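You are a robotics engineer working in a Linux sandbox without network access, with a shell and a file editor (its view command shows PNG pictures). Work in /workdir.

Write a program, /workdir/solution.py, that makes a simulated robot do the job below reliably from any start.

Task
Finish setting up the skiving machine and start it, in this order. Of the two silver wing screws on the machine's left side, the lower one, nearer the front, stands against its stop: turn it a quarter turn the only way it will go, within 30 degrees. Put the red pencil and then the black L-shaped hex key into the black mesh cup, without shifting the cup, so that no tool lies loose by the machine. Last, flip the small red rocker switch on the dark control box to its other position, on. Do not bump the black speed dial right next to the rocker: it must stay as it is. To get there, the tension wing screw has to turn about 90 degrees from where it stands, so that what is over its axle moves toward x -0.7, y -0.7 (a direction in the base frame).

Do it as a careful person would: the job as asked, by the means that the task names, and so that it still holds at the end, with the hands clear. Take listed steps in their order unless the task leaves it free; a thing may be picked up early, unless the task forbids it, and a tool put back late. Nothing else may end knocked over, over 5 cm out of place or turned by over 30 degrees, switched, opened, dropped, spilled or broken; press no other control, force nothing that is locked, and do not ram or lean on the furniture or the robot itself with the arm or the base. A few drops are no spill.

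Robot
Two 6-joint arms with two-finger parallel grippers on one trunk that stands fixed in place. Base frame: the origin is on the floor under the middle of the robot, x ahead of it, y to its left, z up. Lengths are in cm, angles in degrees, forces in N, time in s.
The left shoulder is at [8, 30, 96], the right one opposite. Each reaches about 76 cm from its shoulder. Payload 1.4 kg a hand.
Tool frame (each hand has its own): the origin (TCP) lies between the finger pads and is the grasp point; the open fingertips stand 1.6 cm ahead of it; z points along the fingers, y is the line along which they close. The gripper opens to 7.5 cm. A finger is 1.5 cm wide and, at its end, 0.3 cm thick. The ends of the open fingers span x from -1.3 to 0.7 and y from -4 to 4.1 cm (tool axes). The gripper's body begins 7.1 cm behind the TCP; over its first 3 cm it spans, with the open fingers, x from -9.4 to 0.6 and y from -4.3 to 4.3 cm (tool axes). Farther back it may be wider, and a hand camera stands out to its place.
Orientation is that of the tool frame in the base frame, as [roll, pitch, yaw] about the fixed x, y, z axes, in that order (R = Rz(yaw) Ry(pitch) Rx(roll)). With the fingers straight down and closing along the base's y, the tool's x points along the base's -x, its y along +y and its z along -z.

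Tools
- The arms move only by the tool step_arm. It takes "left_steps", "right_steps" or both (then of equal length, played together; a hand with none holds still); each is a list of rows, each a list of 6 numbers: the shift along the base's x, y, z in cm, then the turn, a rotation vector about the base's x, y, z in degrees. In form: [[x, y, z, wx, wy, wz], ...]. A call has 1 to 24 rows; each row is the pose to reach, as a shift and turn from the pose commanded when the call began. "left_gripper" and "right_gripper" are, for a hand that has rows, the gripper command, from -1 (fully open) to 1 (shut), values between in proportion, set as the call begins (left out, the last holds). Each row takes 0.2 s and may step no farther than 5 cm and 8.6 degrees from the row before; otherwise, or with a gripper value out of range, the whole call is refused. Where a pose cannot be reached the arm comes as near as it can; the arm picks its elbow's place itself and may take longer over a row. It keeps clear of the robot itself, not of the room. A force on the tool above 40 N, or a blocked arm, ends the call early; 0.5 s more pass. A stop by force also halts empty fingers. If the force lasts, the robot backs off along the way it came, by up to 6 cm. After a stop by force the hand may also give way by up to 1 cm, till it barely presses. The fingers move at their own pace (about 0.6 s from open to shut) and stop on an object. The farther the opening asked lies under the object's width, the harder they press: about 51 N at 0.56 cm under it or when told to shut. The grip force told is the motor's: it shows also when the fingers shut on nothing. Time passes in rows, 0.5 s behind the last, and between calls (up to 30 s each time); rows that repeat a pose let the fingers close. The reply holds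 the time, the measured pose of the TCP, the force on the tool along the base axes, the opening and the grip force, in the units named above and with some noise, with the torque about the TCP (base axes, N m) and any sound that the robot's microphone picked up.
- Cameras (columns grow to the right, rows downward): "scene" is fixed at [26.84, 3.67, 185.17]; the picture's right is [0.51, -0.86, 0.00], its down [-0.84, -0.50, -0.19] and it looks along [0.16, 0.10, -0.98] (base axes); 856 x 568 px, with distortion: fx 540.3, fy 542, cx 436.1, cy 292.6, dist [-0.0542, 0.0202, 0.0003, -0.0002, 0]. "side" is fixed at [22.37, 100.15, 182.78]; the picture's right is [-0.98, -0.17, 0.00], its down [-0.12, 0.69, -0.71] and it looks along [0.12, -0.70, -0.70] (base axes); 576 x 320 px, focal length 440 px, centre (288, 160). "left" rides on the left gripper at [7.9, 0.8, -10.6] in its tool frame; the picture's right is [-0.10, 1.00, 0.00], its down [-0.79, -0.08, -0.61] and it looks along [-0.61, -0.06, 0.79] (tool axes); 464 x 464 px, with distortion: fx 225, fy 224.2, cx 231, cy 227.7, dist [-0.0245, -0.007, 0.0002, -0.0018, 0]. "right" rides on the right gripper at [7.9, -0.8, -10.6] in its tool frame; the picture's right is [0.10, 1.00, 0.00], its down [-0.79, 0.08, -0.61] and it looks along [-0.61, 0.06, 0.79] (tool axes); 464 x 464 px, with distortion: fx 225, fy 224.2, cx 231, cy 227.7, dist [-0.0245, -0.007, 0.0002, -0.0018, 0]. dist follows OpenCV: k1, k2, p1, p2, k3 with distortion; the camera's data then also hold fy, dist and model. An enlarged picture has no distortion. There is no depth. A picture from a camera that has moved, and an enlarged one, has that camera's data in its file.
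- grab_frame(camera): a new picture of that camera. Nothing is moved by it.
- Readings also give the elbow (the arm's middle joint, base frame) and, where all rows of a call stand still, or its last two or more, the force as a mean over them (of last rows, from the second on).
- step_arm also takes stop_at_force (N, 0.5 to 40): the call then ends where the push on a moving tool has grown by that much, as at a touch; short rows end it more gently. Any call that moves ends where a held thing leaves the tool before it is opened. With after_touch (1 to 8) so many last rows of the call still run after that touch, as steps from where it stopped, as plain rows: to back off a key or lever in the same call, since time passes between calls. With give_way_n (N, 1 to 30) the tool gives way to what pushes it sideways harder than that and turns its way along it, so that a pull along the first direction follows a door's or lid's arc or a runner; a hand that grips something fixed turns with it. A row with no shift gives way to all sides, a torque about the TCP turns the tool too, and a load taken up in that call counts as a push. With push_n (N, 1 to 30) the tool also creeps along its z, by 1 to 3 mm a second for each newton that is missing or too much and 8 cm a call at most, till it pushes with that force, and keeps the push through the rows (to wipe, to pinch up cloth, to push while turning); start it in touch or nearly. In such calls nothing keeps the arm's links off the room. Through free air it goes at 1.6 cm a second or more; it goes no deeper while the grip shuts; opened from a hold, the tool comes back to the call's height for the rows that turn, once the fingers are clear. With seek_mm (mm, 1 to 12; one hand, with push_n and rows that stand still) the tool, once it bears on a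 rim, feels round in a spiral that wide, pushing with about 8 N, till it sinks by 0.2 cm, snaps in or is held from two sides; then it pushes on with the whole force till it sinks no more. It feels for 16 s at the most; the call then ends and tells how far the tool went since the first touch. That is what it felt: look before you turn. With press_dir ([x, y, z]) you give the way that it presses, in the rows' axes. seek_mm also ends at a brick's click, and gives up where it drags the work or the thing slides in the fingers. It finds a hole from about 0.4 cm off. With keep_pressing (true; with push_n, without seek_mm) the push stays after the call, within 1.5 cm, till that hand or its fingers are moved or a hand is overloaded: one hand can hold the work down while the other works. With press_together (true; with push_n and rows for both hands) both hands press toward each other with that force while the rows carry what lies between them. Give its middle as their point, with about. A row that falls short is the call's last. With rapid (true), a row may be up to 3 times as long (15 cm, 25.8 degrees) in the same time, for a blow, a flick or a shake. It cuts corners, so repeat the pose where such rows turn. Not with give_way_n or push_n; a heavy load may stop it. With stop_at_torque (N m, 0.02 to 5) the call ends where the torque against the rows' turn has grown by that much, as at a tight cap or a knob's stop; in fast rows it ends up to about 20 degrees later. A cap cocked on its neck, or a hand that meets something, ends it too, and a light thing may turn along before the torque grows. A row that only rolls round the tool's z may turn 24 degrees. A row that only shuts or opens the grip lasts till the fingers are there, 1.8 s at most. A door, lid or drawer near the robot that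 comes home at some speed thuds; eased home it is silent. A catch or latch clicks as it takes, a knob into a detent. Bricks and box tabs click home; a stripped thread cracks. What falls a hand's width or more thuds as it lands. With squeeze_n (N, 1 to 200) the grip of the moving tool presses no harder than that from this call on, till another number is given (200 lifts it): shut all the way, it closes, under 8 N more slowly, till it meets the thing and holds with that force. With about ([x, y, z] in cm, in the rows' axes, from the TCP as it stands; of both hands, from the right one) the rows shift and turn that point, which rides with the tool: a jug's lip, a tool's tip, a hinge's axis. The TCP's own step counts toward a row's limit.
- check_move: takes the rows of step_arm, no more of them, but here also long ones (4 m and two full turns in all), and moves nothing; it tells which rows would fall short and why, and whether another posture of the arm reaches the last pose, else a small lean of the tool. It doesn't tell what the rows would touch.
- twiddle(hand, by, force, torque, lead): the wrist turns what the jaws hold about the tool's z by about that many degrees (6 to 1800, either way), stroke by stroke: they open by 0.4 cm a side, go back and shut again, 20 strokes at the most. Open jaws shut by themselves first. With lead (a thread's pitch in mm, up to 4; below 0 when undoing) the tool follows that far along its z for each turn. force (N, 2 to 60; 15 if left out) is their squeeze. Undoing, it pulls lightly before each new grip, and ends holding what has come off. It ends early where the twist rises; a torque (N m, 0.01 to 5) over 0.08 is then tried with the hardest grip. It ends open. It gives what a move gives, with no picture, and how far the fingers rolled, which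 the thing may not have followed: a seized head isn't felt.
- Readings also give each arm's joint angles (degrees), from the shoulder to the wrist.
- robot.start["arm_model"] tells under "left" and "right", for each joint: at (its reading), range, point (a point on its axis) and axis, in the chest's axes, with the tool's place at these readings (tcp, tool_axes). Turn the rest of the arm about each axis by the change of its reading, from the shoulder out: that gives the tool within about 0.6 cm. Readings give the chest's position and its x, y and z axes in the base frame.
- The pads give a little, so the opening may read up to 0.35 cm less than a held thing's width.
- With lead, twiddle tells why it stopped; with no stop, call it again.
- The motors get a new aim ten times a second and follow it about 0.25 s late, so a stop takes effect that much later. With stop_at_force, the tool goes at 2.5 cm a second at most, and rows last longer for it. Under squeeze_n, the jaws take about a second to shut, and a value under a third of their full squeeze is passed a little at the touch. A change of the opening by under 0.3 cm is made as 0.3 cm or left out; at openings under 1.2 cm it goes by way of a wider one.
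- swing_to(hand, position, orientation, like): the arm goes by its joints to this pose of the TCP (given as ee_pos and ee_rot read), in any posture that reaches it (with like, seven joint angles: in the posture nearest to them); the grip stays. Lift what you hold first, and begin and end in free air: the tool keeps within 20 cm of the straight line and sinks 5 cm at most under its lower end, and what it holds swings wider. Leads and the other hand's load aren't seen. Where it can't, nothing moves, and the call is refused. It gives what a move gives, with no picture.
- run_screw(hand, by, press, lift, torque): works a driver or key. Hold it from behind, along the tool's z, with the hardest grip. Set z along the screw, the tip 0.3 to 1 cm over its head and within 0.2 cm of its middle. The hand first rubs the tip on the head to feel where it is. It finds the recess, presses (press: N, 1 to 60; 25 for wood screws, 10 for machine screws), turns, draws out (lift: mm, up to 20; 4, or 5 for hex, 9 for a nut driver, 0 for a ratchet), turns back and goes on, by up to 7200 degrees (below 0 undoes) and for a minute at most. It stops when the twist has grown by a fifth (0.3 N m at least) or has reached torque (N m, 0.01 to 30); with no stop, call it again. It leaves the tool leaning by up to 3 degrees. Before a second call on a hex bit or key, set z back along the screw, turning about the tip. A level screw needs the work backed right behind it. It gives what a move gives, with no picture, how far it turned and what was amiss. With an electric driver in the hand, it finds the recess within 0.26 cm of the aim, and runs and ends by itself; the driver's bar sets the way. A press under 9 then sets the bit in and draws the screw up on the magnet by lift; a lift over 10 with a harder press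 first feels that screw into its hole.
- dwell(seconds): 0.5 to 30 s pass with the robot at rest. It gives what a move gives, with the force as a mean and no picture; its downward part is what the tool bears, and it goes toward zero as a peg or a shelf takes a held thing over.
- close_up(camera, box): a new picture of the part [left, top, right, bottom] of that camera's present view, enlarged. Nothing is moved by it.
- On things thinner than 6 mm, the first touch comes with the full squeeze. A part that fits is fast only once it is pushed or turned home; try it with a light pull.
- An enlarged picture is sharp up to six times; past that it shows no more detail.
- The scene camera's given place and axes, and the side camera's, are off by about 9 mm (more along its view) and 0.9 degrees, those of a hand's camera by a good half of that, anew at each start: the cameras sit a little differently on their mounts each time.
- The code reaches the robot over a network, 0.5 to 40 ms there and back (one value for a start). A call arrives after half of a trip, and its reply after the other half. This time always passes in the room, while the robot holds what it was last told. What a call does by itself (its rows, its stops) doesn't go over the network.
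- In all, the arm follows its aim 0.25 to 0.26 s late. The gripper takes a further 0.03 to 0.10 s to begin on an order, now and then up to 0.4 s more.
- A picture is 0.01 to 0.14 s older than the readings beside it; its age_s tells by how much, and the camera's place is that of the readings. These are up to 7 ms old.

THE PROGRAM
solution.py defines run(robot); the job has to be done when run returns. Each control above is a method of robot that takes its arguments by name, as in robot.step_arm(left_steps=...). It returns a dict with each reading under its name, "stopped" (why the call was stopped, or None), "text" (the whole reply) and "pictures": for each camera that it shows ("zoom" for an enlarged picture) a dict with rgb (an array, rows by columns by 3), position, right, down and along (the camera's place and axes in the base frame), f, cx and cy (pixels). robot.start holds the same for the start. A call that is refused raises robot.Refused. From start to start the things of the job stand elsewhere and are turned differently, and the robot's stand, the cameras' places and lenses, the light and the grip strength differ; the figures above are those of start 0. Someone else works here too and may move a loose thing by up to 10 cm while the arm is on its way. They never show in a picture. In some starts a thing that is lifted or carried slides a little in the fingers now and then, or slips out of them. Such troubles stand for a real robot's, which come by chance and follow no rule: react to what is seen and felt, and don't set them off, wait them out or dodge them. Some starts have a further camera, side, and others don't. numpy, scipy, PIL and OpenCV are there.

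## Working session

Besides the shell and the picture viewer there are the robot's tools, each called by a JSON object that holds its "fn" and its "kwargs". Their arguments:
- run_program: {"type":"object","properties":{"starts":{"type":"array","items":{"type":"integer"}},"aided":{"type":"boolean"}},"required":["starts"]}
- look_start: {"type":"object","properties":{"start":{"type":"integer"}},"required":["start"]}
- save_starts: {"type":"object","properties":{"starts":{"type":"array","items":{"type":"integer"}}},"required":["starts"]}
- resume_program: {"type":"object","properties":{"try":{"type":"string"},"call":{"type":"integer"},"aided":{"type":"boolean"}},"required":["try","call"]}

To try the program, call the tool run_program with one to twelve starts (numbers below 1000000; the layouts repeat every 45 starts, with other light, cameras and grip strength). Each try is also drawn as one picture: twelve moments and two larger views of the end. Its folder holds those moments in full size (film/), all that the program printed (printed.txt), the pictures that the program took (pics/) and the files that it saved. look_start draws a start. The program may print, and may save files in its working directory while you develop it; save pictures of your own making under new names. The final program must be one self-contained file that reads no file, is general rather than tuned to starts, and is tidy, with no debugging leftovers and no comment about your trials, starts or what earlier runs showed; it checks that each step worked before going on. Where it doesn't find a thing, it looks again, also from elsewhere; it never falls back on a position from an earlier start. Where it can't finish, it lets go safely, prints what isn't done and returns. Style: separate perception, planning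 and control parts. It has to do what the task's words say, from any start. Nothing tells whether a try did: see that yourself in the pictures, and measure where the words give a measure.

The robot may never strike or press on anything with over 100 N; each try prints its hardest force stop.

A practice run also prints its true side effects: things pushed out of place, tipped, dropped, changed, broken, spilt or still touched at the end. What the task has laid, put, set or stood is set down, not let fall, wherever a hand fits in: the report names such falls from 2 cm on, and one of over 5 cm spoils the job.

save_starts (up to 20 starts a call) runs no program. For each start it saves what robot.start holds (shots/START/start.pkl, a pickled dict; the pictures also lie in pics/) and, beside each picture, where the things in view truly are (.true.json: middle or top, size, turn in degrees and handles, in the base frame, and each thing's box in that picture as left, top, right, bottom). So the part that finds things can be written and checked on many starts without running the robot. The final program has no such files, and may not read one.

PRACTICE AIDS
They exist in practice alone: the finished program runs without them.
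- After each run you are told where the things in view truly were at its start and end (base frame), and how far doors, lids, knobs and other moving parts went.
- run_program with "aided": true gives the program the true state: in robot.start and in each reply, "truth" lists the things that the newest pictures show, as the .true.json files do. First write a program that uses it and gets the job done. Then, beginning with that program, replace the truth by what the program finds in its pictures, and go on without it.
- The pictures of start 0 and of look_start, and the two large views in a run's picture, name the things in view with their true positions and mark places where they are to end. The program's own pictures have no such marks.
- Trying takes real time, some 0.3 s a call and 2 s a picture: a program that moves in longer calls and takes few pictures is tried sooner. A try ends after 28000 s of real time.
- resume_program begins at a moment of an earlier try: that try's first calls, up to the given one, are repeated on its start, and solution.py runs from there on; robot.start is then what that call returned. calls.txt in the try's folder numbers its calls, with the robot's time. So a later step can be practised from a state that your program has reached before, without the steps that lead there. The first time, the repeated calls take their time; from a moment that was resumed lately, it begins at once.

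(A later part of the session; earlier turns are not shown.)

```bash
cd /workdir && cat src/e_job.py
```

```text
# =============================================================================
# The job
# =============================================================================

# How a thing is searched for and confirmed, the height of its middle, a radius that takes it in,
# and the part of the bench (in the machine's frame) where the search for it begins.
Thing = namedtuple("Thing", "name search confirm height radius first_spot")
CUP = Thing("cup", search_cup, confirm_cup, 6, 10, (-42, -35))
CONTROL_BOX = Thing("control box", search_box, confirm_box, 3, 12, (-25, -50))

# The grip on a tool, where the tool lay, and its pose in the hand when the fingers had closed.
Hold = namedtuple("Hold", "grip lying held")


def lying(tool):
    radius = np.abs(tool.gaps).max() + 3
    return Thing(tool.name, partial(search_tool, tool), partial(confirm_tool, tool), 0, radius, (-50, -10))


class Job:
    """The steps of the job, and what has been seen so far."""

    PARKED = np.array([-20.0, -10, 68, 78, 90, 0])
    LOOKOUT = np.array([0.0, 12, 46, 78, 90, 0])
    # Views of the machine: target, azimuth (both in its frame), dip, distance and radius.
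    LEFT_VIEWS = (((-4, -14, 5), -25, 35, 45, 28), ((-4, -4, 2), -45, 30, 30, 17))
    RIGHT_VIEWS = (((-6, -20, 5), 25, 35, 65, 28), ((-8, -20, 3), 10, 45, 35, 24), ((-8, -20, 5), 45, 25, 45, 26))

    def __init__(self, robot):
        readings = dict(robot.start)
        self.left, self.right = self.arms = [Arm(robot, hand, readings) for hand in ("left", "right")]
        self.calibration = None
        self.seen = {}  # the last known poses of things, by name
        self.in_cup = []  # blocks for what stands in the cup, in its frame
        self.looked_into = None  # where the cup stood when that was seen
        self.hold = None  # how the tool in hand was taken

    # --- Getting about ---

    @property
    def machine(self):
        return self.calibration.machine

    @property
    def cup(self):
        return self.seen[CUP.name]

    @property
    def control_box(self):
        return self.seen[CONTROL_BOX.name]

    def cup_contents(self):
        return [block._replace(pose=self.cup @ block.pose) for block in self.in_cup]

    def standing_things(self):
        return [tube(self.cup, CUP_BORE, CUP_RADIUS, CUP_HEIGHT), *self.cup_contents(),
                *control_box_blocks(self.control_box)]

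    def nearest_arm(self, point):
        return min(self.arms, key=lambda arm: length(point - arm.kinematics.base))

    def space(self, arm, blocks=None, opening=None, loaded=True, machine=None):
        """The room that an arm has; without blocks given, it keeps above all that may stand on the bench."""
        other = self.right if arm is self.left else self.left
        machine = self.machine if machine is None else machine
        fixed = SURROUNDINGS + arm_blocks(other.kinematics, self.PARKED) + machine_blocks(machine)
        if blocks is None:
            blocks = [box(machine, -100, -20, -100, 5, -AXLE_HEIGHT, 4.7), *self.cup_contents()]
        balls = arm.kinematics.hand_balls(arm.opening if opening is None else opening)
        return Space(arm.kinematics, np.vstack([balls, arm.load]) if loaded else balls, fixed + blocks)

    def travel(self, arm, joints):
        """Takes an arm to joint angles on a free way, with the other arm parked."""
        for each, goal in [(other, self.PARKED) for other in self.arms if other is not arm] + [(arm, joints)]:
            if each is arm or np.abs(each.joints - goal).max() > 10:
                each.anchor()
                route = self.space(each).route(each.joints, goal, 2.5)
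                if route is None:
                    raise Setback(f"the {each.hand} arm has no free way")
                for waypoint in route:
                    each.swing(waypoint)

    def face(self, arm, target, azimuth, dip, distance, margin=3):
        """Points an arm's camera at target. Returns whether that could be done."""
        joints = plan_view(self.space(arm), arm.joints, target, azimuth, dip, distance, margin)
        if joints is not None:
            with suppress(Setback):
                self.travel(arm, joints)
                return True
        return False

    def back_off(self, arm, offset):
        """Moves a hand straight by offset, as far as it reaches and keeps clear of the robot and the machine."""
        poses = shift(np.outer(np.linspace(0, 1, 20), offset)) @ arm.aim
        _, slack, clearance = self.space(arm, [], loaded=False).rate(poses)
        free = np.cumprod((slack[1:] > min(1, slack[0])) & (clearance[1:] > min(1, clearance[0] - 0.1))).sum()
        if free:
            with suppress(Setback):
                arm.follow([poses[free]])

    def rise(self, arm, height=13):
        """Lifts a hand until it aims the fingertips, and what they hold, at a height over the bench."""
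        points = transform(inverse(self.machine) @ arm.aim, np.vstack([FINGERTIP, arm.load[:, :3]]))
        missing = height - AXLE_HEIGHT - points[:, 2].min()
        if missing > 0.3:
            self.back_off(arm, missing * Z)

    def stand_clear(self):
        for arm in self.arms:
            with suppress(Failure):
                if self.calibration:
                    self.rise(arm)
                    self.travel(arm, self.PARKED)
                else:
                    arm.swing(self.PARKED)

    # --- Finding the machine, and calibrating the arms on it ---

    def get_ready(self):
        for arm in self.arms:
            arm.move_by(7 * Z, step=3, opening=arm.FULL_OPENING)
            arm.swing(self.PARKED)
        self.find_machine()
        self.calibrate(self.left, self.LEFT_VIEWS)

    def find_machine(self):
        arm = self.left
        for yaw in (-20, 30, -50, 5, 55, -35, 18):
            arm.swing(np.array([yaw, *self.LOOKOUT[1:]]))
            fit = search_machine([arm.look(), arm.look(transform(arm.pose, (-3, 0, 50)), 35)])
            if fit:
                level = shift([*origin(fit.pose)[:2], BENCH + AXLE_HEIGHT]) @ turn(Z, heading(fit.pose[:3, 0]))
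                self.calibration = Calibration(self.arms, level)
                self.calibration.add(arm, fit)
                return
        raise Failure("the machine is nowhere to be seen")

    def sight_fingers(self, arm):
        picture = arm.look(transform(arm.pose, -1.5 * Z), 7.5, hide_fingers=False)
        fit = refind([(picture, finger_edges(arm.opening))], arm.pose, (0.45, 0.3))
        if fit.share > 0.5:
            self.calibration.add(arm, fit, of_fingers=True)

    def sight_machine(self, arm, target, radius, doubt):
        """The machine's pose as the arm's camera sees it from where it is, or None."""
        views = [(picture, MACHINE_EDGES) for picture in (arm.look(target, radius), arm.look())]
        for scale in (1, 2):
            fit = refind(views, self.machine, scale * np.array(doubt))
            if is_sound(fit, 100, 0.47):
                self.calibration.add(arm, fit)
                return fit.pose
        return None

    def calibrate(self, arm, views):
        """Sights the machine from each of the views; where that fails, from beside them."""
        sightings = 0
        for aside, (target, azimuth, dip, distance, radius) in itertools.product((0, -15, 15), views):
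            target = transform(self.machine, target)
            if self.face(arm, target, heading(self.machine[:3, 0]) + azimuth + aside, dip, distance, margin=5):
                self.sight_fingers(arm)
                sightings += self.sight_machine(arm, target, radius, (1.0, 2.5)) is not None
            if sightings == len(views):
                return
        raise Failure(f"the {arm.hand} hand's camera does not make out the machine")

    # --- The wing screw ---

    SCREW_OPENING = 4.6

    def look_at_wings(self):
        """The angle of the screw's wings, seen along its axle."""
        arm = self.left
        for azimuth, dip in ((-85, 15), (-75, 10), (-95, 25), (-70, 25), (-85, 5)):
            if self.face(arm, origin(self.machine), heading(self.machine[:3, 0]) + azimuth, dip, 18):
                machine = self.sight_machine(arm, origin(self.machine), 8, (0.6, 1.2))
                angle = None if machine is None else read_wings(arm.look(origin(machine), 2.2), machine)
                if angle is not None:
                    return angle
        raise Failure("the wings of the screw are not made out")

    def plan_stroke(self, machine):
        stroke = plan_stroke(self.space(self.left, opening=self.SCREW_OPENING, machine=machine), machine)
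        if stroke is None:
            raise Setback("the left hand has no room at the screw")
        return stroke

    def ratchet(self, angle):
        """Turns the screw by its collar, in as many equal strokes as the arm's reach calls for."""
        def pinch(tilt, back=0.0):
            return pinch_pose(machine, stroke.azimuth, tilt, back)

        def arc(start, end, step):
            arm.follow(list(pinch(np.linspace(start, end, 8)[1:])), step=step)
            return end

        arm, machine = self.left, self.machine
        stroke = self.plan_stroke(machine)
        arm.grip(self.SCREW_OPENING)
        self.travel(arm, arm.kinematics.joints(pinch(stroke.middle, 4)))
        try:
            for back, doubt in ((1.5, (0.4, 0.8)), (0, (0.3, 0.6))):
                machine = self.sight_machine(arm, transform(machine, (-2, -2, 1)), 8, doubt)
                if machine is None:
                    raise Setback("the machine is not made out from close by")
                stroke = self.plan_stroke(machine)
                arm.follow([pinch(stroke.middle, back)], step=1)
            tilt = stroke.middle
            for start, end in share_out(angle, stroke):
                arc(tilt, start, 1.8)
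                arm.grip(0, squeeze_n=15)
                arm.grip(0)
                if abs(arm.opening - COLLAR_WIDTH) > 0.4:
                    raise Setback("the fingers are not on the collar")
                tilt = arc(start, end, 1.2)
                arm.grip(self.SCREW_OPENING)
        finally:
            arm.grip(self.SCREW_OPENING)
            self.back_off(arm, -5 * arm.pose[:3, 2])
            arm.grip(arm.FULL_OPENING)

    def turn_screw(self):
        """Turns the screw a quarter turn off its stop, going by what its wings show."""
        at_stop, missing = self.look_at_wings(), 90
        for _ in range(6):
            with suppress(Setback):
                self.ratchet(missing)
            missing = wrapped(at_stop + 75 - self.look_at_wings(), 180) + 15
            if abs(missing) <= 12:
                return
        if abs(missing) > 24:
            raise Failure(f"the wing screw stands {abs(missing):.0f} degrees off a quarter turn")

    # --- Finding the loose things ---

    SEARCH_SPOTS = ((-50, -10), (-25, -10), (-42, -35), (-25, -50), (-45, 20), (-45, -60))

    def survey(self):
        self.calibrate(self.right, self.RIGHT_VIEWS)
        self.locate(CONTROL_BOX)
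        self.locate(CUP)

    def spot(self, arm, thing, expected=None):
        """Looks for a thing from where the arm is: where it is expected, else in all of the view."""
        def look(*where):
            picture = arm.look(*where)
            if thing.name == KEY.name:
                picture.hide(transform(self.cup, CUP_WALL * (1.2, 1.2, 1.15) - Z))
                picture.hide(transform(self.control_box, BOX_CORNERS))
            return picture

        for is_search in (False, True):
            pose = thing.search(look(), self.machine) if is_search else expected
            if pose is not None:
                pose = thing.confirm(look(origin(pose) + thing.height * Z, thing.radius), pose)
            if pose is not None:
                self.seen[thing.name] = pose
                return pose
        return None

    def inspect(self, thing, arm=None, sides=(0, 50, -50)):
        """Looks from close by at where a thing was last seen, and follows it if it has moved. Gives the arm, or None."""
        sides = list(sides)
        for _ in range(6):
            expected = self.seen[thing.name]
            target = origin(expected) + thing.height * Z
            looker = arm or self.nearest_arm(target)
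            if self.face(looker, target, heading(target - looker.kinematics.base) + sides[0], 62, 24):
                pose = self.spot(looker, thing, expected)
                if pose is not None and length(origin(pose) - origin(expected)) < 2.5:
                    return looker
                if pose is not None:
                    continue
            sides.pop(0)
            if not sides:
                break
        return None

    def search(self, thing):
        """Looks for a thing, if need be all over the bench and from several sides. Gives the arm that sees it, or None."""
        arm = thing.name in self.seen and self.inspect(thing)
        spots = sorted(self.SEARCH_SPOTS, key=lambda spot: length(np.subtract(spot, thing.first_spot)))
        for aside, (x, y) in itertools.product((0, 50, -50), spots):
            if arm:
                break
            target = transform(self.machine, (x, y, -AXLE_HEIGHT))
            looker = self.nearest_arm(target)
            if self.face(looker, target, heading(target - looker.kinematics.base) + aside, 62, 36):
                arm = self.spot(looker, thing) is not None and self.inspect(thing)
        return arm or None

    def locate(self, thing):
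        arm = self.search(thing)
        if arm is None:
            raise Failure(f"the {thing.name} is nowhere to be seen")
        return arm

    def look_into_cup(self, tool, arm=None):
        """Whether a tool is in the cup. It is looked into from two sides at least, which tells how the pencil leans."""
        views, leaning, is_seen = [], None, False
        for side in (-35, 35, 95, -95, 0, 150):
            looker = self.inspect(CUP, arm, [side])
            if looker:
                views.append((looker.look(origin(self.cup) + 8 * Z, 11), self.cup))
                leaning = find_leaning_pencil(views)
                is_seen = leaning is not None if tool is PENCIL else is_seen or shows_key_in(*views[-1])
            if is_seen and len(views) > 1:
                break
        self.in_cup, self.looked_into = [] if leaning is None else tool_blocks(PENCIL, leaning), self.cup
        return is_seen

    # --- Putting the tools away ---

    PICKING_OPENING, RELEASE_OPENING, HOVER = 3.2, 2.4, 11

    def plan_insertion(self, arm, tool, load):
        """The pencil is to lean across the arms' way and away from the rocker, which leaves room for what follows."""
        ways = np.array([origin(self.cup) - each.kinematics.base for each in self.arms])
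        across = unit(np.cross(Z, (1 / length(ways) ** 3) @ ways))
        away = np.sign(across @ (origin(self.cup) - origin(self.control_box)))
        bench = box(self.cup, -40, 40, -40, 40, -5, 0)
        space = self.space(arm, [bench, *self.standing_things()], self.RELEASE_OPENING, loaded=False)
        return plan_insertion(space, self.cup, self.cup_contents(), load, 15 * away * across * (tool is PENCIL))

    def plan_handling(self, tool, mishaps):
        def insertion_cost(arm, held):
            insertion = self.plan_insertion(arm, tool, tool_balls(tool, held))
            return insertion.cost if insertion else np.inf

        pose, blocks = self.seen[tool.name], self.standing_things()
        spaces = {arm: self.space(arm, blocks, self.PICKING_OPENING) for arm in self.arms}
        return plan_handling(spaces, tool, pose, insertion_cost, free_places(self.machine, tool, pose, blocks), mishaps)

    def come_down(self, arm, pose):
        """Lowers the fingertips onto the bench at pose."""
        arm.follow([shift(2.5 * Z) @ pose])
        arm.settle(pose, level=True)
        for force in (6, 8, 11, 14):
            with suppress(Setback):
                arm.move_by((pose[2, 3] - 2.0 - arm.pose[2, 3]) * Z, step=0.7, stop_at_force=force)
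            if arm.pose[2, 3] < pose[2, 3] + 1.2:
                return
        if arm.pose[2, 3] > pose[2, 3] + 2.2:
            raise Setback("the fingers do not get down to the bench")

    def pick_up(self, arm, tool, grip):
        """Takes a tool off the bench, looking at it twice on the way down."""
        def over(height):
            return shift(height * Z) @ grasp_poses(tool, self.seen[tool.name], grip)

        def look_again(leeway):
            expected = self.seen[tool.name]
            pose = self.spot(arm, lying(tool), expected)
            if pose is None or pose_distance(pose, expected) > 4 or length(origin(pose) - origin(expected)) > leeway:
                if sight_room(origin(arm.camera), origin(expected)) > 1:
                    raise Setback(f"the {tool.name} is not where it was")
                pose = self.seen[tool.name] = expected
            space = self.space(arm, self.standing_things(), self.PICKING_OPENING)
            if grasp_costs(space, tool, pose, grip[None]) == np.inf:
                raise Setback(f"the {arm.hand} hand has no room at the {tool.name}")

        self.travel(arm, arm.kinematics.joints(over(self.HOVER)))
        look_again(4)
        arm.follow([over(4.5)], opening=self.PICKING_OPENING)
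        look_again(1.5)
        self.come_down(arm, over(0))
        with suppress(Setback):
            arm.grip(0, press=0.7, squeeze_n=40)
        planned = held_pose(tool, self.seen[tool.name], grip)
        slide = measure_held(tool, [arm.look_at_load()], partial(slid, planned), np.arange(-2.5, 2.5, 0.05))
        self.hold = Hold(grip, self.seen[tool.name], slid(planned, slide or 0))
        arm.load = tool_balls(tool, self.hold.held)
        self.check_hold(arm, tool)
        self.rise(arm)
        if self.has_sagged(arm, tool, [arm.look_at_load()]):
            self.rise(arm)

    def holds(self, arm, tool):
        return len(arm.load) and 0.6 * tool.radius < arm.opening < 2 * tool.radius + 0.3

    def check_hold(self, arm, tool):
        if not self.holds(arm, tool):
            raise Setback(f"the {tool.name} is not between the fingers")

    def has_sagged(self, arm, tool, pictures):
        """Whether pictures show that the held tool has turned between the pads; if so, the arm's load is set anew."""
        self.check_hold(arm, tool)
        sag = measure_held(tool, pictures, partial(sagged, self.hold.held), np.arange(-15, 55, 0.5))
        load = arm.load if sag is None else tool_balls(tool, sagged(self.hold.held, max(sag, 0)))
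        if np.abs(load - arm.load).max() < 0.7:
            return False
        arm.load = load
        return True

    def let_go(self, arm, back=0.0):
        """Opens the fingers a little, and draws them back and up."""
        arm.grip(self.RELEASE_OPENING)
        arm.load = np.empty((0, 4))
        if back:
            self.back_off(arm, back * unit(Z - arm.pose[:3, 2]))
        self.rise(arm, 17)
        arm.grip(arm.FULL_OPENING)

    def lay_down(self, arm, tool, place):
        pose = place @ inverse(held_pose(tool, self.hold.lying, self.hold.grip))
        self.travel(arm, arm.kinematics.joints(shift(self.HOVER * Z) @ pose))
        self.check_hold(arm, tool)
        self.come_down(arm, pose)
        self.seen[tool.name] = place
        self.let_go(arm)

    def lay_back(self, arm, tool):
        """Lays a held tool where it was taken from, or else at a free place near that."""
        blocks, (grip, taken_at, _) = self.standing_things(), self.hold
        places = np.vstack([taken_at[None], free_places(self.machine, tool, taken_at, blocks)])
        space = self.space(arm, blocks, self.RELEASE_OPENING, loaded=False)
        costs = grasp_costs(space, tool, places, grip * (1, 1, 1, 1, 0, 1)) + pose_distance(places, taken_at) / 30
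        balls = tool_balls(tool, taken_at)
        costs[0] += 10 * (clearance_of(balls[:, :3], balls[:, 3], blocks) < 1)
        self.lay_down(arm, tool, places[np.argmin(costs)])

    def come_over_cup(self, arm, tool):
        """Brings a held tool over the cup's mouth, allowing for how it hangs by then. Gives the way in."""
        for _ in range(3):
            insertion = self.plan_insertion(arm, tool, arm.load)
            if insertion is None:
                raise Setback(f"the {arm.hand} hand has no way into the cup")
            pictures = []
            for height in insertion.rise + np.array([4, 2, 0]):
                self.travel(arm, arm.kinematics.joints(shift(height * Z) @ insertion.pose))
                pictures.append(arm.look_at_load())
            if not self.has_sagged(arm, tool, pictures):
                return insertion
        raise Setback(f"the {tool.name} does not stay put in the fingers")

    def lower_into_cup(self, arm, tool, is_checked):
        """Brings a held tool down to the cup's floor. Returns False if the cup is missed on the way."""
        insertion = self.come_over_cup(arm, tool)
        for height in (insertion.rise, 7.5, 4, 0):
            goal = shift(height * Z) @ insertion.pose
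            if height < insertion.rise:
                arm.move_by((goal[2, 3] - arm.pose[2, 3]) * Z, step=1)
            arm.settle(goal, tolerance=0.3, tries=3, level=height > 0)
            self.check_hold(arm, tool)
            if is_checked and misses_cup(arm.look(), self.cup):
                return False
        return True

    def insert(self, arm, tool):
        """Lets a held tool go inside the cup. If the cup is missed, it is looked at from above again."""
        doubted = None
        for _ in range(4):
            if not self.inspect(CUP, arm):
                raise Setback("the cup is not where it was")
            moved = np.inf if doubted is None else pose_distance(doubted, self.cup)
            if 1.2 < moved < 4:
                raise Setback(f"the {tool.name} may have pushed the cup")
            if self.in_cup and pose_distance(self.looked_into, self.cup) > 2:
                self.look_into_cup(PENCIL, arm)
            self.check_hold(arm, tool)
            if self.lower_into_cup(arm, tool, is_checked=moved > 1.2):
                self.let_go(arm, back=4)
                self.in_cup = [ANYWHERE_IN_CUP]
                return
            doubted = self.cup
            self.rise(arm)
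        raise Setback("the cup does not stay in its place")

    def recover(self, arm, tool):
        """Gets a hand clear after a setback; what it still holds is laid back on the bench. Returns whether it was."""
        for _ in range(3):
            self.rise(arm)
            if not self.holds(arm, tool):
                self.let_go(arm)
                return False
            with suppress(Setback):
                self.lay_back(arm, tool)
                return True
        raise Failure(f"the {tool.name} cannot be laid down again")

    def put_away(self, tool):
        """Gets a tool into the cup, turning it round on the bench first where that is handier."""
        was_let_go, mishaps = False, []
        for _ in range(10):
            if not self.search(lying(tool)):
                if was_let_go:
                    return
                raise Failure(f"the {tool.name} is nowhere to be seen")
            self.locate(CUP)
            arm, grip, place, cost = self.plan_handling(tool, mishaps)
            if cost == np.inf:
                raise Failure(f"neither hand can take the {tool.name} to the cup")
            was_let_go = is_lifted = False
            try:
                self.pick_up(arm, tool, grip)
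                if place is not None:
                    self.lay_down(arm, tool, place)
                    continue
                is_lifted = True
                self.insert(arm, tool)
                was_let_go = True
            except Setback as setback:
                say("setback", setback)
                mishaps.append((arm, grip))
                if self.recover(arm, tool) or not is_lifted:
                    continue
            if self.look_into_cup(tool):
                return
        raise Failure(f"the {tool.name} does not get into the cup")

    # --- The rocker ---

    PRESS_POINT = np.array([1.25, 0.0, 5.7])
    PRESS_FORCES = (1, 2, 3, 4, 5, 6.5, 8, 10, 12, 15, 18, 22, 26)

    def plan_press(self, arm):
        cup = tube(self.cup, 0, CUP_RADIUS + 1.5, CUP_HEIGHT + 1.5)
        return plan_press(self.space(arm, [cup, *self.standing_things()], 0), transform(self.control_box, self.PRESS_POINT))

    def press_rocker(self):
        """Presses on the rocker's ON half with shut fingers. Returns whether it clicked."""
        presses = {arm: self.plan_press(arm) for arm in self.arms}
        arm = min(presses, key=lambda arm: presses[arm].cost if presses[arm] else np.inf)
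        press = self.inspect(CONTROL_BOX, arm) and self.plan_press(arm)
        if not press:
            raise Setback("neither hand can get at the rocker")
        on_box = inverse(self.control_box) @ press.pose
        arm.grip(0, squeeze_n=20)
        try:
            self.travel(arm, arm.kinematics.joints(shift(7 * Z) @ press.pose))
            for height in (3.5, 1.5):
                self.spot(arm, CONTROL_BOX, self.control_box)
                goal = self.control_box @ on_box
                if pose_distance(goal, press.pose) > 3:
                    raise Setback("the control box is not where it was")
                arm.follow([shift(height * Z) @ goal], step=1)
                arm.settle(goal, tolerance=0.2, level=True)
            return arm.press_down(arm.pose[2, 3] - goal[2, 3] + 0.5, self.PRESS_FORCES)
        finally:
            self.rise(arm)
            arm.grip(arm.FULL_OPENING)

    def look_at_rocker(self):
        """ON or OFF as seen from the side, or None."""
        pivot = transform(self.control_box, ROCKER_PIVOT)
        arm = self.nearest_arm(pivot)
        azimuths = heading(self.control_box[:3, 0]) + np.array([70, -70, 110, -110])
        for azimuth in azimuths[np.argsort(np.abs(wrapped(azimuths - heading(pivot - arm.kinematics.base))))]:
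            if self.face(arm, pivot, azimuth, 45, 24) and self.spot(arm, CONTROL_BOX, self.control_box) is not None:
                state = read_rocker(arm.look(transform(self.control_box, ROCKER_PIVOT), 6), self.control_box)
                if state is not None:
                    return state
        return None

    def switch_on(self):
        if not self.in_cup and self.search(lying(PENCIL)):
            self.put_away(PENCIL)
        for _ in range(4):
            with suppress(Setback):
                has_clicked = self.press_rocker()
                state = self.look_at_rocker()
                if state == ON or state is None and has_clicked:
                    return
        raise Failure("the rocker does not go over")


def run(robot):
    job = Job(robot)
    steps = [("turning the wing screw", [job.get_ready, job.turn_screw]),
             ("putting the pencil into the cup", [job.survey, partial(job.put_away, PENCIL)]),
             ("putting the hex key into the cup", [partial(job.put_away, KEY)]),
             ("switching the machine on", [job.switch_on])]
    try:
        while steps:
            for action in steps[0][1]:
                action()
            steps.pop(0)
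        print("All done.")
    except (Failure, robot.Refused) as trouble:
        print(f"Stopped: {trouble}. Not done: {', '.join(name for name, _ in steps)}.")
    job.stand_clear()
```

```bash
cd /workdir && cat src/d_control.py && cat src/c_planning.py
```

```text
# =============================================================================
# Control
# =============================================================================

class Arm:
    """Moves one arm and works its gripper and camera. All poses are true ones, as far as calibrated."""

    FULL_OPENING = 7.5

    def __init__(self, robot, hand, readings):
        self.robot, self.hand, self.readings = robot, hand, readings
        self.kinematics = Kinematics(hand)
        self.command = self.motor_pose
        self.lens = Picture.of(robot.grab_frame(camera=hand)["pictures"][hand])
        self.lens.pose = self.mount = inverse(self.motor_pose) @ self.lens.pose
        self.load = np.empty((0, 4))  # balls along what the hand holds
        self.clicks = 0
        self.is_anchored = False

    def reading(self, name):
        return np.array(self.readings[f"{self.hand}_{name}"], float)

    @property
    def motor_pose(self):
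        pose = shift(self.reading("ee_pos"))
        pose[:3, :3] = Rotation.from_euler("xyz", self.reading("ee_rot"), degrees=True).as_matrix()
        return pose

    @property
    def joints(self):
        return self.kinematics.joints(self.motor_pose) + self.kinematics.offsets

    @property
    def pose(self):
        return self.kinematics.tool(self.joints)

    @property
    def aim(self):
        """The commanded pose, which the tool trails."""
        return self.kinematics.offset(self.command, self.kinematics.offsets)

    @property
    def camera(self):
        return self.pose @ self.mount

    @property
    def opening(self):
        return float(self.reading("grip_width"))

    def play(self, joints, step, opening=None, rest=1, **options):
        """Commands a densely sampled way, in rows at most step apart. Raises a Setback if that is cut short.

        Each call starts and ends gently, since the soft joints overshoot a sudden halt.
        """
        if opening is not None:
            options[f"{self.hand}_gripper"] = float(np.clip(1 - 2 * opening / self.FULL_OPENING, -1, 1))
        way = self.kinematics.tool(joints - self.kinematics.offsets)
        steps = np.maximum(pose_distance(way[:-1], way[1:]), np.abs(np.diff(joints, axis=0)).max(axis=1) / 2)
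        travelled = np.concatenate([[0], np.cumsum(steps)])
        legs = int(travelled[-1] / (12 * step)) + 1
        count = int(np.pi / 2 * travelled[-1] / legs / step) + 1
        eased = (1 - np.cos(np.pi * np.minimum(np.arange(1, count + rest + 1) / count, 1))) / 2
        for leg in range(legs):
            poses = way[np.searchsorted(travelled, (leg + eased) / legs * travelled[-1] - 1e-9)]
            rows = np.hstack([origin(poses) - origin(self.command), rotation_vector(poses @ inverse(self.command))])
            reply = self.robot.step_arm(**{f"{self.hand}_steps": rows.tolist()}, **options)
            self.readings.update(reply)
            self.command = poses[-1]
            lines = reply["text"].splitlines()
            self.clicks += any(line.startswith("heard") and "click" in line for line in lines)
            stop = reply["stopped"] or next((line for line in lines if "out of reach" in line), None)
            if stop:
                on_way = "row's line" in stop or "out of reach" in stop
                self.command = way[np.argmin(pose_distance(way, self.motor_pose))] if on_way else self.motor_pose
                self.is_anchored = False
                raise Setback(stop)

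    def anchor(self):
        """At first and after a stop the robot's command is only roughly known. This sets it anew, in free air."""
        if not self.is_anchored:
            angles = Rotation.from_matrix(self.command[:3, :3]).as_euler("xyz", degrees=True)
            like = np.insert(self.kinematics.joints(self.command), 2, 0)
            with suppress(self.robot.Refused):
                self.readings.update(self.robot.swing_to(hand=self.hand, position=origin(self.command).tolist(),
                                                         orientation=angles.tolist(), like=like.tolist()))
                self.is_anchored = True

    def follow(self, poses, step=1.5, **options):
        """Moves the aim through poses, on straight lines."""
        fractions = np.linspace(0, 1, 150)
        way = np.concatenate([between(a, b, fractions) for a, b in zip([self.aim, *poses], poses)])
        self.play(self.kinematics.joints(way), step, **options)

    def swing(self, goal, step=4.0, **options):
        """Moves the aim on a straight line in joint space."""
        self.play(np.linspace(self.kinematics.joints(self.aim), goal, 1500), step, **options)

    def move_by(self, offset, **options):
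        self.follow([shift(offset) @ self.aim], **options)

    def grip(self, opening, press=0.0, **options):
        """Works the fingers, while the aim sinks by press."""
        self.move_by(-press * Z, opening=opening, rest=5, **options)

    def settle(self, goal, tolerance=0.25, tries=4, level=False):
        """Leads the soft joints until the tool really stands at goal; if level, at whatever height it is."""
        for _ in range(tries):
            wanted = shift(level * (self.pose[2, 3] - goal[2, 3]) * Z) @ goal
            error = length(origin(self.pose) - origin(wanted))
            if error < tolerance:
                break
            if error > 5:
                raise Setback(f"the {self.hand} hand is held up")
            self.swing(self.kinematics.joints(self.aim) + self.kinematics.joints(wanted) - self.joints, step=1.0)

    def press_down(self, depth, forces):
        """Sinks by depth, then presses the fingertips down with each force in turn, until a click is heard."""
        clicks = self.clicks
        self.move_by(-depth * Z, step=0.4)
        rest, lead = self.kinematics.joints(self.aim), self.kinematics.lead(self.joints, FINGERTIP, -Z)
        with suppress(Setback):
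            for force in forces:
                if self.clicks == clicks:
                    self.swing(rest + force * lead, step=0.7, rest=2)
        self.swing(rest, step=1.5)
        return self.clicks > clicks

    def look(self, target=None, radius=None, hide_fingers=True):
        """A picture from the hand camera: all of its view, or what lies within radius of target."""
        size = self.lens.size
        corners = [0, 0, size, size]
        if target is not None:
            centre, depth = self.lens.project(transform(self.lens.pose @ inverse(self.camera), target))
            half = np.clip(radius * self.lens.focal / max(depth, 1), size / 14, size / 2)
            centre = np.clip(centre, half, size - half)
            corners = [int(round(value)) for value in (*(centre - half), *(centre + half))]
        picture = Picture.of(self.robot.close_up(camera=self.hand, box=corners)["pictures"]["zoom"])
        picture.pose = self.camera
        if hide_fingers:
            hide_gripper(picture, self.pose, self.opening)
        return picture

    def look_at_load(self):
        """A picture from the hand camera, placed in the hand's frame."""
        picture = self.look()
        picture.pose = self.mount
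        return picture


# =============================================================================
# Planning
# =============================================================================

# A block is a box grown by its rounding; with a ring, it is swept round its z axis at that radius.
Block = namedtuple("Block", "pose half rounding ring", defaults=(0.0, 0.0))


def box(frame, x0, x1, y0, y1, z0, z1):
    low, high = np.array([x0, y0, z0]), np.array([x1, y1, z1])
    return Block(frame @ shift((low + high) / 2), (high - low) / 2)


def rod(frame, start, end, radius):
    start, end = np.asarray(start, float), np.asarray(end, float)
    way = end - start
    dip = -np.degrees(np.arctan2(way[2], length(way[:2])))
    return Block(frame @ shift((start + end) / 2) @ attitude(heading(way), dip, 0), length(way) / 2 * Z, radius)


def tube(frame, inner, outer, height):
    return Block(frame @ shift(height / 2 * Z), np.array([outer - inner, 0, height]) / 2, ring=(inner + outer) / 2)


def clearance_of(centres, radii, blocks):
    """The least gap between each set of balls and the blocks."""
    least = np.full(centres.shape[:-2], np.inf)
    for pose, half, rounding, ring in blocks:
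        local = transform(inverse(pose), centres)
        if ring:
            local[..., 0], local[..., 1] = length(local[..., :2]) - ring, 0
        beyond = np.maximum(np.abs(local) - half, 0)
        distances = np.sqrt(np.einsum("...i,...i", beyond, beyond))
        least = np.minimum(least, (distances - radii).min(axis=-1) - rounding)
    return least


BASE = np.eye(4)
CROSSBAR = box(BASE, -12, 16.5, -48, 48, 60, 85.5)
SURROUNDINGS = [box(BASE, -100, 150, -150, 150, 60, BENCH), CROSSBAR, box(BASE, -9, 5, -5, 5, 60, 200),
                rod(BASE, (6, 30, 85), (6, 30, 97), 6), rod(BASE, (6, -30, 85), (6, -30, 97), 6)]
ANYWHERE_IN_CUP = tube(BASE, 0, 7, 15)  # takes in the pencil, whichever way it leans


def arm_blocks(kinematics, joints):
    corners = [origin(link) for link in kinematics.links(joints)]
    return [rod(BASE, start, end, radius) for start, end, radius in zip(corners, corners[1:], (6, 9, 11))]


def machine_blocks(machine):
    """The machine, and the space around it that the hands keep out of."""
    body = [(-12.7, 24, -46, -4.7, -5.3, 5.2), (-9, 24, -46, -4.7, 0, 7.7), (-14.3, -4, -18, -4.1, 3.7, 6),
            (-17.5, -12, -32, -7, -5.3, 2.2), (-8.8, -6, -4.7, -1.7, 3.9, 6), (-0.5, 0.8, -4.7, -1.8, -0.9, 6.7),
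            (4.5, 7.5, -4.7, -1.5, 1.7, 5.7), (-16, 3, -5, 0, -5.3, -4.3), (-7.5, 12, -24, -10, 4, 25),
            (-14, -3, -11, -6.5, 18, 23)]
    rods = [((-8.3, -2.5, 4.8), (-14.3, -2.7, 0), 0.8), ((-14.8, -2.7, -0.3), (-15.2, -2.7, -0.5), 1.4),
            ((-12.5, -2.7, -3.2), (-14.8, -2.7, -3.2), 1.3)]
    around = [(1.5, 10, 10, 52, -5.3, -2.6), (10, 22, 10, 36, -5.3, 9), (6, 22, 38, 54, -5.3, 23),
              (-20, 22, 54, 90, -5.3, 27), (22, 60, -100, 100, -5.3, 120), (-32, 22, -100, -60, -5.3, 14)]
    return [box(machine, *sides) for sides in body + around] + [rod(machine, *ends) for ends in rods]


def control_box_blocks(pose):
    """The box, and its dial with room to spare."""
    (x0, y0, _), (x1, y1, top) = BOX_CORNERS.min(axis=0), BOX_CORNERS.max(axis=0)
    return [box(pose, x0, x1, y0, y1, 0, top), tube(pose @ shift(DIAL * (1, 1, 0)), 0, 3.0, DIAL[2] + 1.5)]


def tool_blocks(tool, pose):
    return [rod(pose, *ends, tool.radius) for ends in tool.axes]


def tool_balls(tool, pose):
    """Balls (x, y, z, radius) along a tool, in the frame that its pose is given in."""
    ends = transform(pose, tool.axes)
    centres = np.vstack([np.linspace(a, b, int(length(b - a) / 0.7) + 2) for a, b in ends])
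    return np.column_stack([centres, np.full(len(centres), tool.radius)])


class Space:
    """Where one arm, with its hand and what that holds, is clear of a set of blocks."""

    def __init__(self, kinematics, hand_balls, blocks):
        self.kinematics, self.hand_balls, self.blocks = kinematics, hand_balls, blocks

    def clearance(self, joints):
        """The robot keeps off its crossbar by what the motors read, so that is allowed for as well."""
        true, as_read = (self.kinematics.balls(each, self.hand_balls) for each in (joints, joints - self.kinematics.offsets))
        return np.minimum(clearance_of(*true, self.blocks), clearance_of(*as_read, [CROSSBAR]))

    def rate(self, poses):
        """The joint angles, the joint slack and the clearance of each of a stack of tool poses."""
        joints = self.kinematics.joints(poses)
        slack = self.kinematics.slack(joints)
        clearance = np.full(slack.shape, -np.inf)
        clearance[slack > 0] = self.clearance(joints[slack > 0])
        return joints, slack, clearance

    def route(self, start, goal, margin):
        """Joint waypoints from start to goal; near its ends the way may be as tight as they are."""
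        ends = np.array([start, goal])
        room_at_ends = self.clearance(ends) - 0.2

        def is_free(joints):
            eased = room_at_ends + 0.08 * np.maximum(np.abs(joints[:, None] - ends).max(axis=-1) - 3, 0)
            return self.clearance(joints) >= np.minimum(margin, eased.min(axis=1))

        def connects(a, b):
            return is_free(np.linspace(a, b, int(np.abs(a - b).max() / 2) + 2)).all()

        if connects(start, goal):
            return [goal]
        stops = start + RANDOM.random((900, 1)) * (goal - start)
        stops += RANDOM.normal(size=(900, 6)) * RANDOM.uniform(5, 40, (900, 1))
        stops = stops[self.kinematics.slack(stops) > 10]
        stops = stops[is_free(stops)]
        from_start, to_goal = [], []
        for stop in stops[np.argsort(length(stops - start) + length(stops - goal))][:250]:
            first, second = connects(start, stop), connects(stop, goal)
            if first and second:
                return [stop, goal]
            from_start += [stop] * bool(first)
            to_goal += [stop] * bool(second)
        for a, b in itertools.product(from_start[:15], to_goal[:15]):
            if connects(a, b):
                return [a, b, goal]
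        return None


def sight_room(cameras, target):
    """How far the robot's crossbar stays out of the lines of sight from cameras to target."""
    return clearance_of(np.linspace(cameras, target, 30, axis=-2), 0, [CROSSBAR])


def plan_view(space, now, target, azimuth, dip, distance, margin, leeway=25):
    """Joint angles from which the hand camera sees target, from near the wished direction."""
    count = 4000
    off = RANDOM.normal(size=(count, 3)) * RANDOM.random((count, 1))
    dips = dip + leeway * off[:, 1]
    sight = (turn(Z, azimuth) @ turn(Y, 90 + dips) @ turn(X, leeway * off[:, 0])
             @ turn(Z, RANDOM.uniform(-180, 180, count)))
    camera = target - sight[:, :3, 2] * distance * np.exp(0.2 * off[:, 2:])
    poses = shift(camera) @ sight @ turn(Y, 15) @ shift(-space.kinematics.camera)
    joints, slack, clearance = space.rate(poses)
    cost = (length(off) + length(joints - now) / 500 + np.maximum(16 - slack, 0) / 30
            + np.maximum(3 - sight_room(camera, target), 0) / 2)
    cost[(slack < 9) | (clearance < margin)] = np.inf
    return joints[np.argmin(cost)] if np.isfinite(cost.min()) else None


class Stroke(namedtuple("Stroke", "azimuth low high")):
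    """The way that the fingers point at the screw, and the tilts between which they can turn it."""

    @property
    def middle(self):
        return (self.low + self.high) / 2


def pinch_pose(machine, azimuth, tilt, back=0.0):
    """The fingertips astride the screw's collar, turned by tilt about its axle; back draws them off."""
    return (machine @ shift(COLLAR) @ turn(Y, tilt) @ attitude(azimuth, 0, -90)
            @ shift((-0.1, 0, -1.1 - back)))


def plan_stroke(space, machine):
    """The widest turn about the screw's axle that the hand can make, or None.

    The hand goes close to the machine, and the arm is stretched out, only as far as need be.
    """
    tilts = np.arange(5, 66)
    for margin, bend, least in ((1.1, 11, 30), (0.75, 11, 12), (0.5, 9, 9), (0.3, 8, 7), (0.3, 5, 7), (0.25, 1, 4)):
        strokes = []
        for azimuth in range(-42, -21):
            _, slack, clearance = space.rate(pinch_pose(machine, azimuth, tilts))
            usable = np.concatenate([[0], (slack > bend) & (clearance > margin), [0]])
            bounds = np.flatnonzero(np.diff(usable)).reshape(-1, 2)
            strokes += [Stroke(azimuth, tilts[first], tilts[last - 1]) for first, last in bounds]
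        widest = max(strokes, key=lambda stroke: stroke.high - stroke.low, default=None)
        if widest and widest.high - widest.low >= least:
            return widest
    return None


def share_out(angle, stroke):
    """The first and last tilts of equal strokes that together turn the screw's top by angle toward the front."""
    lost = 1.0
    count = int(np.ceil(abs(angle) / (stroke.high - stroke.low - lost)))
    tilts = (stroke.high, stroke.high - abs(angle) / count - lost)
    return [tilts if angle > 0 else tilts[::-1]] * count


FINGERTIP, PADS = np.array([0.0, 0.0, 1.5]), np.array([0.0, 0.0, 1.1])

# A grip is a hold (x, y, facing) and three angles of the hand: its tilt toward the camera's side,
# its skew to the tool, which the closing fingers take out, and its lean about the tool.
Insertion = namedtuple("Insertion", "pose rise cost")


def grips_for(holds, tilts, skews=(0, -14, 14, -28, 28), leans=(0, -10, 10)):
    index, *angles = combinations(np.arange(len(holds)), tilts, skews, leans)
    return np.column_stack([np.array(holds, float)[index], *angles])


def grasp_poses(tool, lying, grips, skewed=True):
    """The hand's poses with the fingertips on the bench, astride a lying tool."""
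    x, y, facing, tilt, skew, lean = np.moveaxis(grips, -1, 0)
    spot = origin(lying @ shift(np.stack([x, y, 0 * x], axis=-1))) - tool.radius * Z
    level = shift(spot) @ turn(Z, heading(lying[..., :3, 0]) + facing + skew * skewed)
    return level @ turn(X, lean) @ turn(Y, -tilt) @ turn(X, 180) @ shift(-FINGERTIP)


def held_pose(tool, lying, grip):
    """Where a tool lies in the hand once the fingers have closed on it."""
    return inverse(grasp_poses(tool, lying, grip, skewed=False)) @ lying


def slid(held, distance):
    """A tool's pose in the hand if it has been gripped farther along its shaft."""
    return held @ shift(np.multiply.outer(distance, X))


def sagged(held, angle):
    """A tool's pose in the hand once its weight has turned it between the pads."""
    return shift(PADS) @ turn(Y, -angle) @ shift(-PADS) @ held


def grasp_costs(space, tool, lying, grips):
    """How awkward it is to come down on a lying tool with each of the grips; infinite where it cannot be done."""
    poses = grasp_poses(tool, lying, grips)
    _, slack, clearance = space.rate(np.array([shift(height * Z) @ poses for height in (1.4, 3.2, 6, 10)]))
    costs = (np.maximum(1 - slack.min(axis=0) / 15, 0) ** 2 + np.maximum(2.5 - clearance[1:].min(axis=0), 0) ** 2
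             + (grips[..., 4] / 25) ** 2 + (grips[..., 5] / 9) ** 2)
    return np.where((slack.min(axis=0) > 2) & (clearance.min(axis=0) > 0.6), costs, np.inf)


def plan_insertion(space, cup, contents, load, wished_lean):
    """The pose from which a held tool is let go in the cup, having come straight down by rise; or None.

    The load is the tool's balls in the hand's frame. The wished lean is a level
    vector, as long as the tool's top should lean that way in degrees.
    """
    far_end = load[np.argmax(length(load[:, :3] - FINGERTIP)), :3] - FINGERTIP
    tilt = np.degrees(np.arctan2(far_end[2], far_end[0]))
    outward = heading(origin(cup) - space.kinematics.base)
    means, spreads = np.array([outward, *wished_lean[:2], 0, 0, 0.9]), np.array([45, 12, 12, 1.2, 1.2, 0.6])

    def rate(values):
        azimuth, lean, aside, gap = values[:, 0], values[:, 1:3] @ (Y, -X), values[:, 3:5], values[:, 5]
        poses = turn(lean) @ attitude(azimuth, tilt, 0)
        centres = transform(poses, load[:, :3])
        lowest = centres[..., 2].min(axis=1)
        within = (centres[..., 2:] < lowest[:, None, None] + CUP_HEIGHT).astype(float)
        middle = (centres * within).sum(axis=1) / within.sum(axis=1)
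        poses[:, :3, 3] = origin(cup) + np.column_stack([aside - middle[:, :2], CUP_FLOOR + load[0, 3] + gap - lowest])
        rise = CUP_HEIGHT + 2.0 - gap
        way = shift(np.multiply.outer(np.outer((0, 0.15, 0.4, 1, 1.35), rise), Z)) @ poses
        _, slack, hand_room = space.rate(way)
        lowered = shift(np.outer(np.arange(8), Z))[:, None] @ poses
        wall_room, contents_room = (clearance_of(transform(lowered, load[:, :3]), load[:, 3], blocks).min(axis=0)
                                    for blocks in ([tube(cup, CUP_BORE, CUP_RADIUS, CUP_HEIGHT)], contents))
        slack, hand_room = slack.min(axis=0), hand_room.min(axis=0)
        cost = (np.maximum(1.8 - wall_room, 0) ** 2 + np.maximum(1.8 - hand_room, 0) ** 2
                + np.maximum(1.6 - contents_room, 0) ** 2 + np.maximum(1 - slack / 15, 0) ** 2
                + 0.4 * (gap - 0.5) ** 2 + (length(values[:, 1:3] - wished_lean[:2]) / 20) ** 2)
        outside = length(aside) > CUP_BORE - 1
        cost[(slack < 2) | (np.minimum(wall_room, hand_room) < 0.4) | (gap < 0.3) | (gap > 3) | outside] = np.inf
        return poses, rise, cost

    values = means + spreads * RANDOM.normal(size=(600, 6))
    for scale in (0.5, 0.3, 0.2, 0.1):
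        leaders = values[np.argsort(rate(values)[2])[:15]]
        values = np.vstack([leaders, np.repeat(leaders, 10, axis=0) + scale * spreads * RANDOM.normal(size=(150, 6))])
    poses, rises, costs = rate(values)
    best = np.argmin(costs)
    return Insertion(poses[best], rises[best], costs[best]) if np.isfinite(costs[best]) else None


Handling = namedtuple("Handling", "hand grip lay cost")


def plan_handling(spaces, tool, lying, insertion_cost, places, mishaps):
    """How to get a lying tool into the cup; the cost is infinite if there is no way.

    Gives the hand, its grip and, where it is better to turn the tool round on the
    bench first, the one of the places to lay it at. insertion_cost(hand, held)
    rates the way into the cup. A hold that is among the mishaps (hand, grip) more
    than once is shunned.
    """
    def picking_costs(hand, grips):
        repeats = sum((grips[:, :3] == grip[:3]).all(axis=1) for other, grip in mishaps if other is hand)
        return grasp_costs(spaces[hand], tool, lying, grips) + 1.5 * np.maximum(repeats - 1, 0)

    options, handy = [], []
    for hand, tilt in itertools.product(spaces, (30, 20, 10, 0, -10)):
        grips = grips_for(tool.cup_holds, [tilt])
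        into_cup = insertion_cost(hand, held_pose(tool, lying, grips[0]))
        costs = picking_costs(hand, grips) + into_cup + ((tilt - 20) / 40) ** 2
        options.append(Handling(hand, grips[np.argmin(costs)], None, costs.min()))
        handy.append((into_cup, hand, grips[0]))
    direct = min(options, key=lambda option: option.cost)
    handy = sorted(handy, key=lambda entry: entry[0])[:4]
    detour = 2.0
    if direct.cost < handy[0][0] + detour or not len(places):
        return direct
    afterwards = np.min([grasp_costs(spaces[hand], tool, places, grip) + cost for cost, hand, grip in handy], axis=0)
    afterwards = np.minimum(afterwards, 10 + handy[0][0]) + detour + length(origin(places) - origin(lying)) / 30
    grips = grips_for(tool.other_holds, (0, 20, -10, 10, -20, -30))
    for hand, space in spaces.items():
        costs = picking_costs(hand, grips) + (grips[:, 3] / 40) ** 2
        for index in np.argsort(costs)[:6]:
            totals = costs[index] + afterwards + grasp_costs(space, tool, places, grips[index] * (1, 1, 1, 1, 0, 1))
            options.append(Handling(hand, grips[index], places[np.argmin(totals)], totals.min()))
    return min(options, key=lambda option: option.cost)


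def free_places(machine, tool, lying, blocks):
    """Poses for a tool on the open front part of the bench, well away from the blocks."""
    spots = transform(machine, RANDOM.uniform((-48, -50, 0), (-33, 0, 0), (300, 3)))
    spots[:, 2] = lying[2, 3]
    places = shift(spots) @ turn(Z, RANDOM.uniform(0, 360, 300)) @ shift(-origin(lying)) @ lying
    balls = tool_balls(tool, np.eye(4))
    return places[clearance_of(transform(places, balls[:, :3]), balls[:, 3], blocks) > 4]


Press = namedtuple("Press", "pose cost")
TIP_CORNERS = np.array([(x, y, z) for x, z in ((0.55, 1.6), (-0.7, 1.35)) for y in (-0.25, 0.25)])


def plan_press(space, point):
    """The pose in which the shut fingers' lowest corner rests on a point, having come straight down; or None."""
    outward = heading(point - space.kinematics.base)
    azimuth, dip, roll = RANDOM.uniform((outward - 80, 15, -180), (outward + 80, 90, 180), (6000, 3)).T
    poses = attitude(azimuth, dip, roll)
    corners = transform(poses, TIP_CORNERS)
    weights = np.exp(-corners[..., 2:] / 0.05 + corners[..., 2:].min(axis=1, keepdims=True) / 0.05)
    poses[:, :3, 3] = point - (corners * weights).sum(axis=1) / weights.sum(axis=1)
    _, slack, clearance = space.rate(np.array([shift(height * Z) @ poses for height in (0, 3, 7)]))
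    pressed_slack = space.kinematics.slack(space.kinematics.joints(shift(-4 * Z) @ poses))
    slack = np.minimum(slack.min(axis=0), pressed_slack)
    costs = (np.maximum(1 - slack / 15, 0) ** 2 * 3 + np.maximum(1.0 - clearance[0], 0) * 3
             + np.maximum(3.5 - clearance[1:].min(axis=0), 0) ** 2 / 4 + ((75 - dip) / 45) ** 2)
    costs[(slack < 1.5) | (clearance.min(axis=0) < 0.3)] = np.inf
    best = np.argmin(costs)
    return Press(poses[best], costs[best]) if np.isfinite(costs[best]) else None
```

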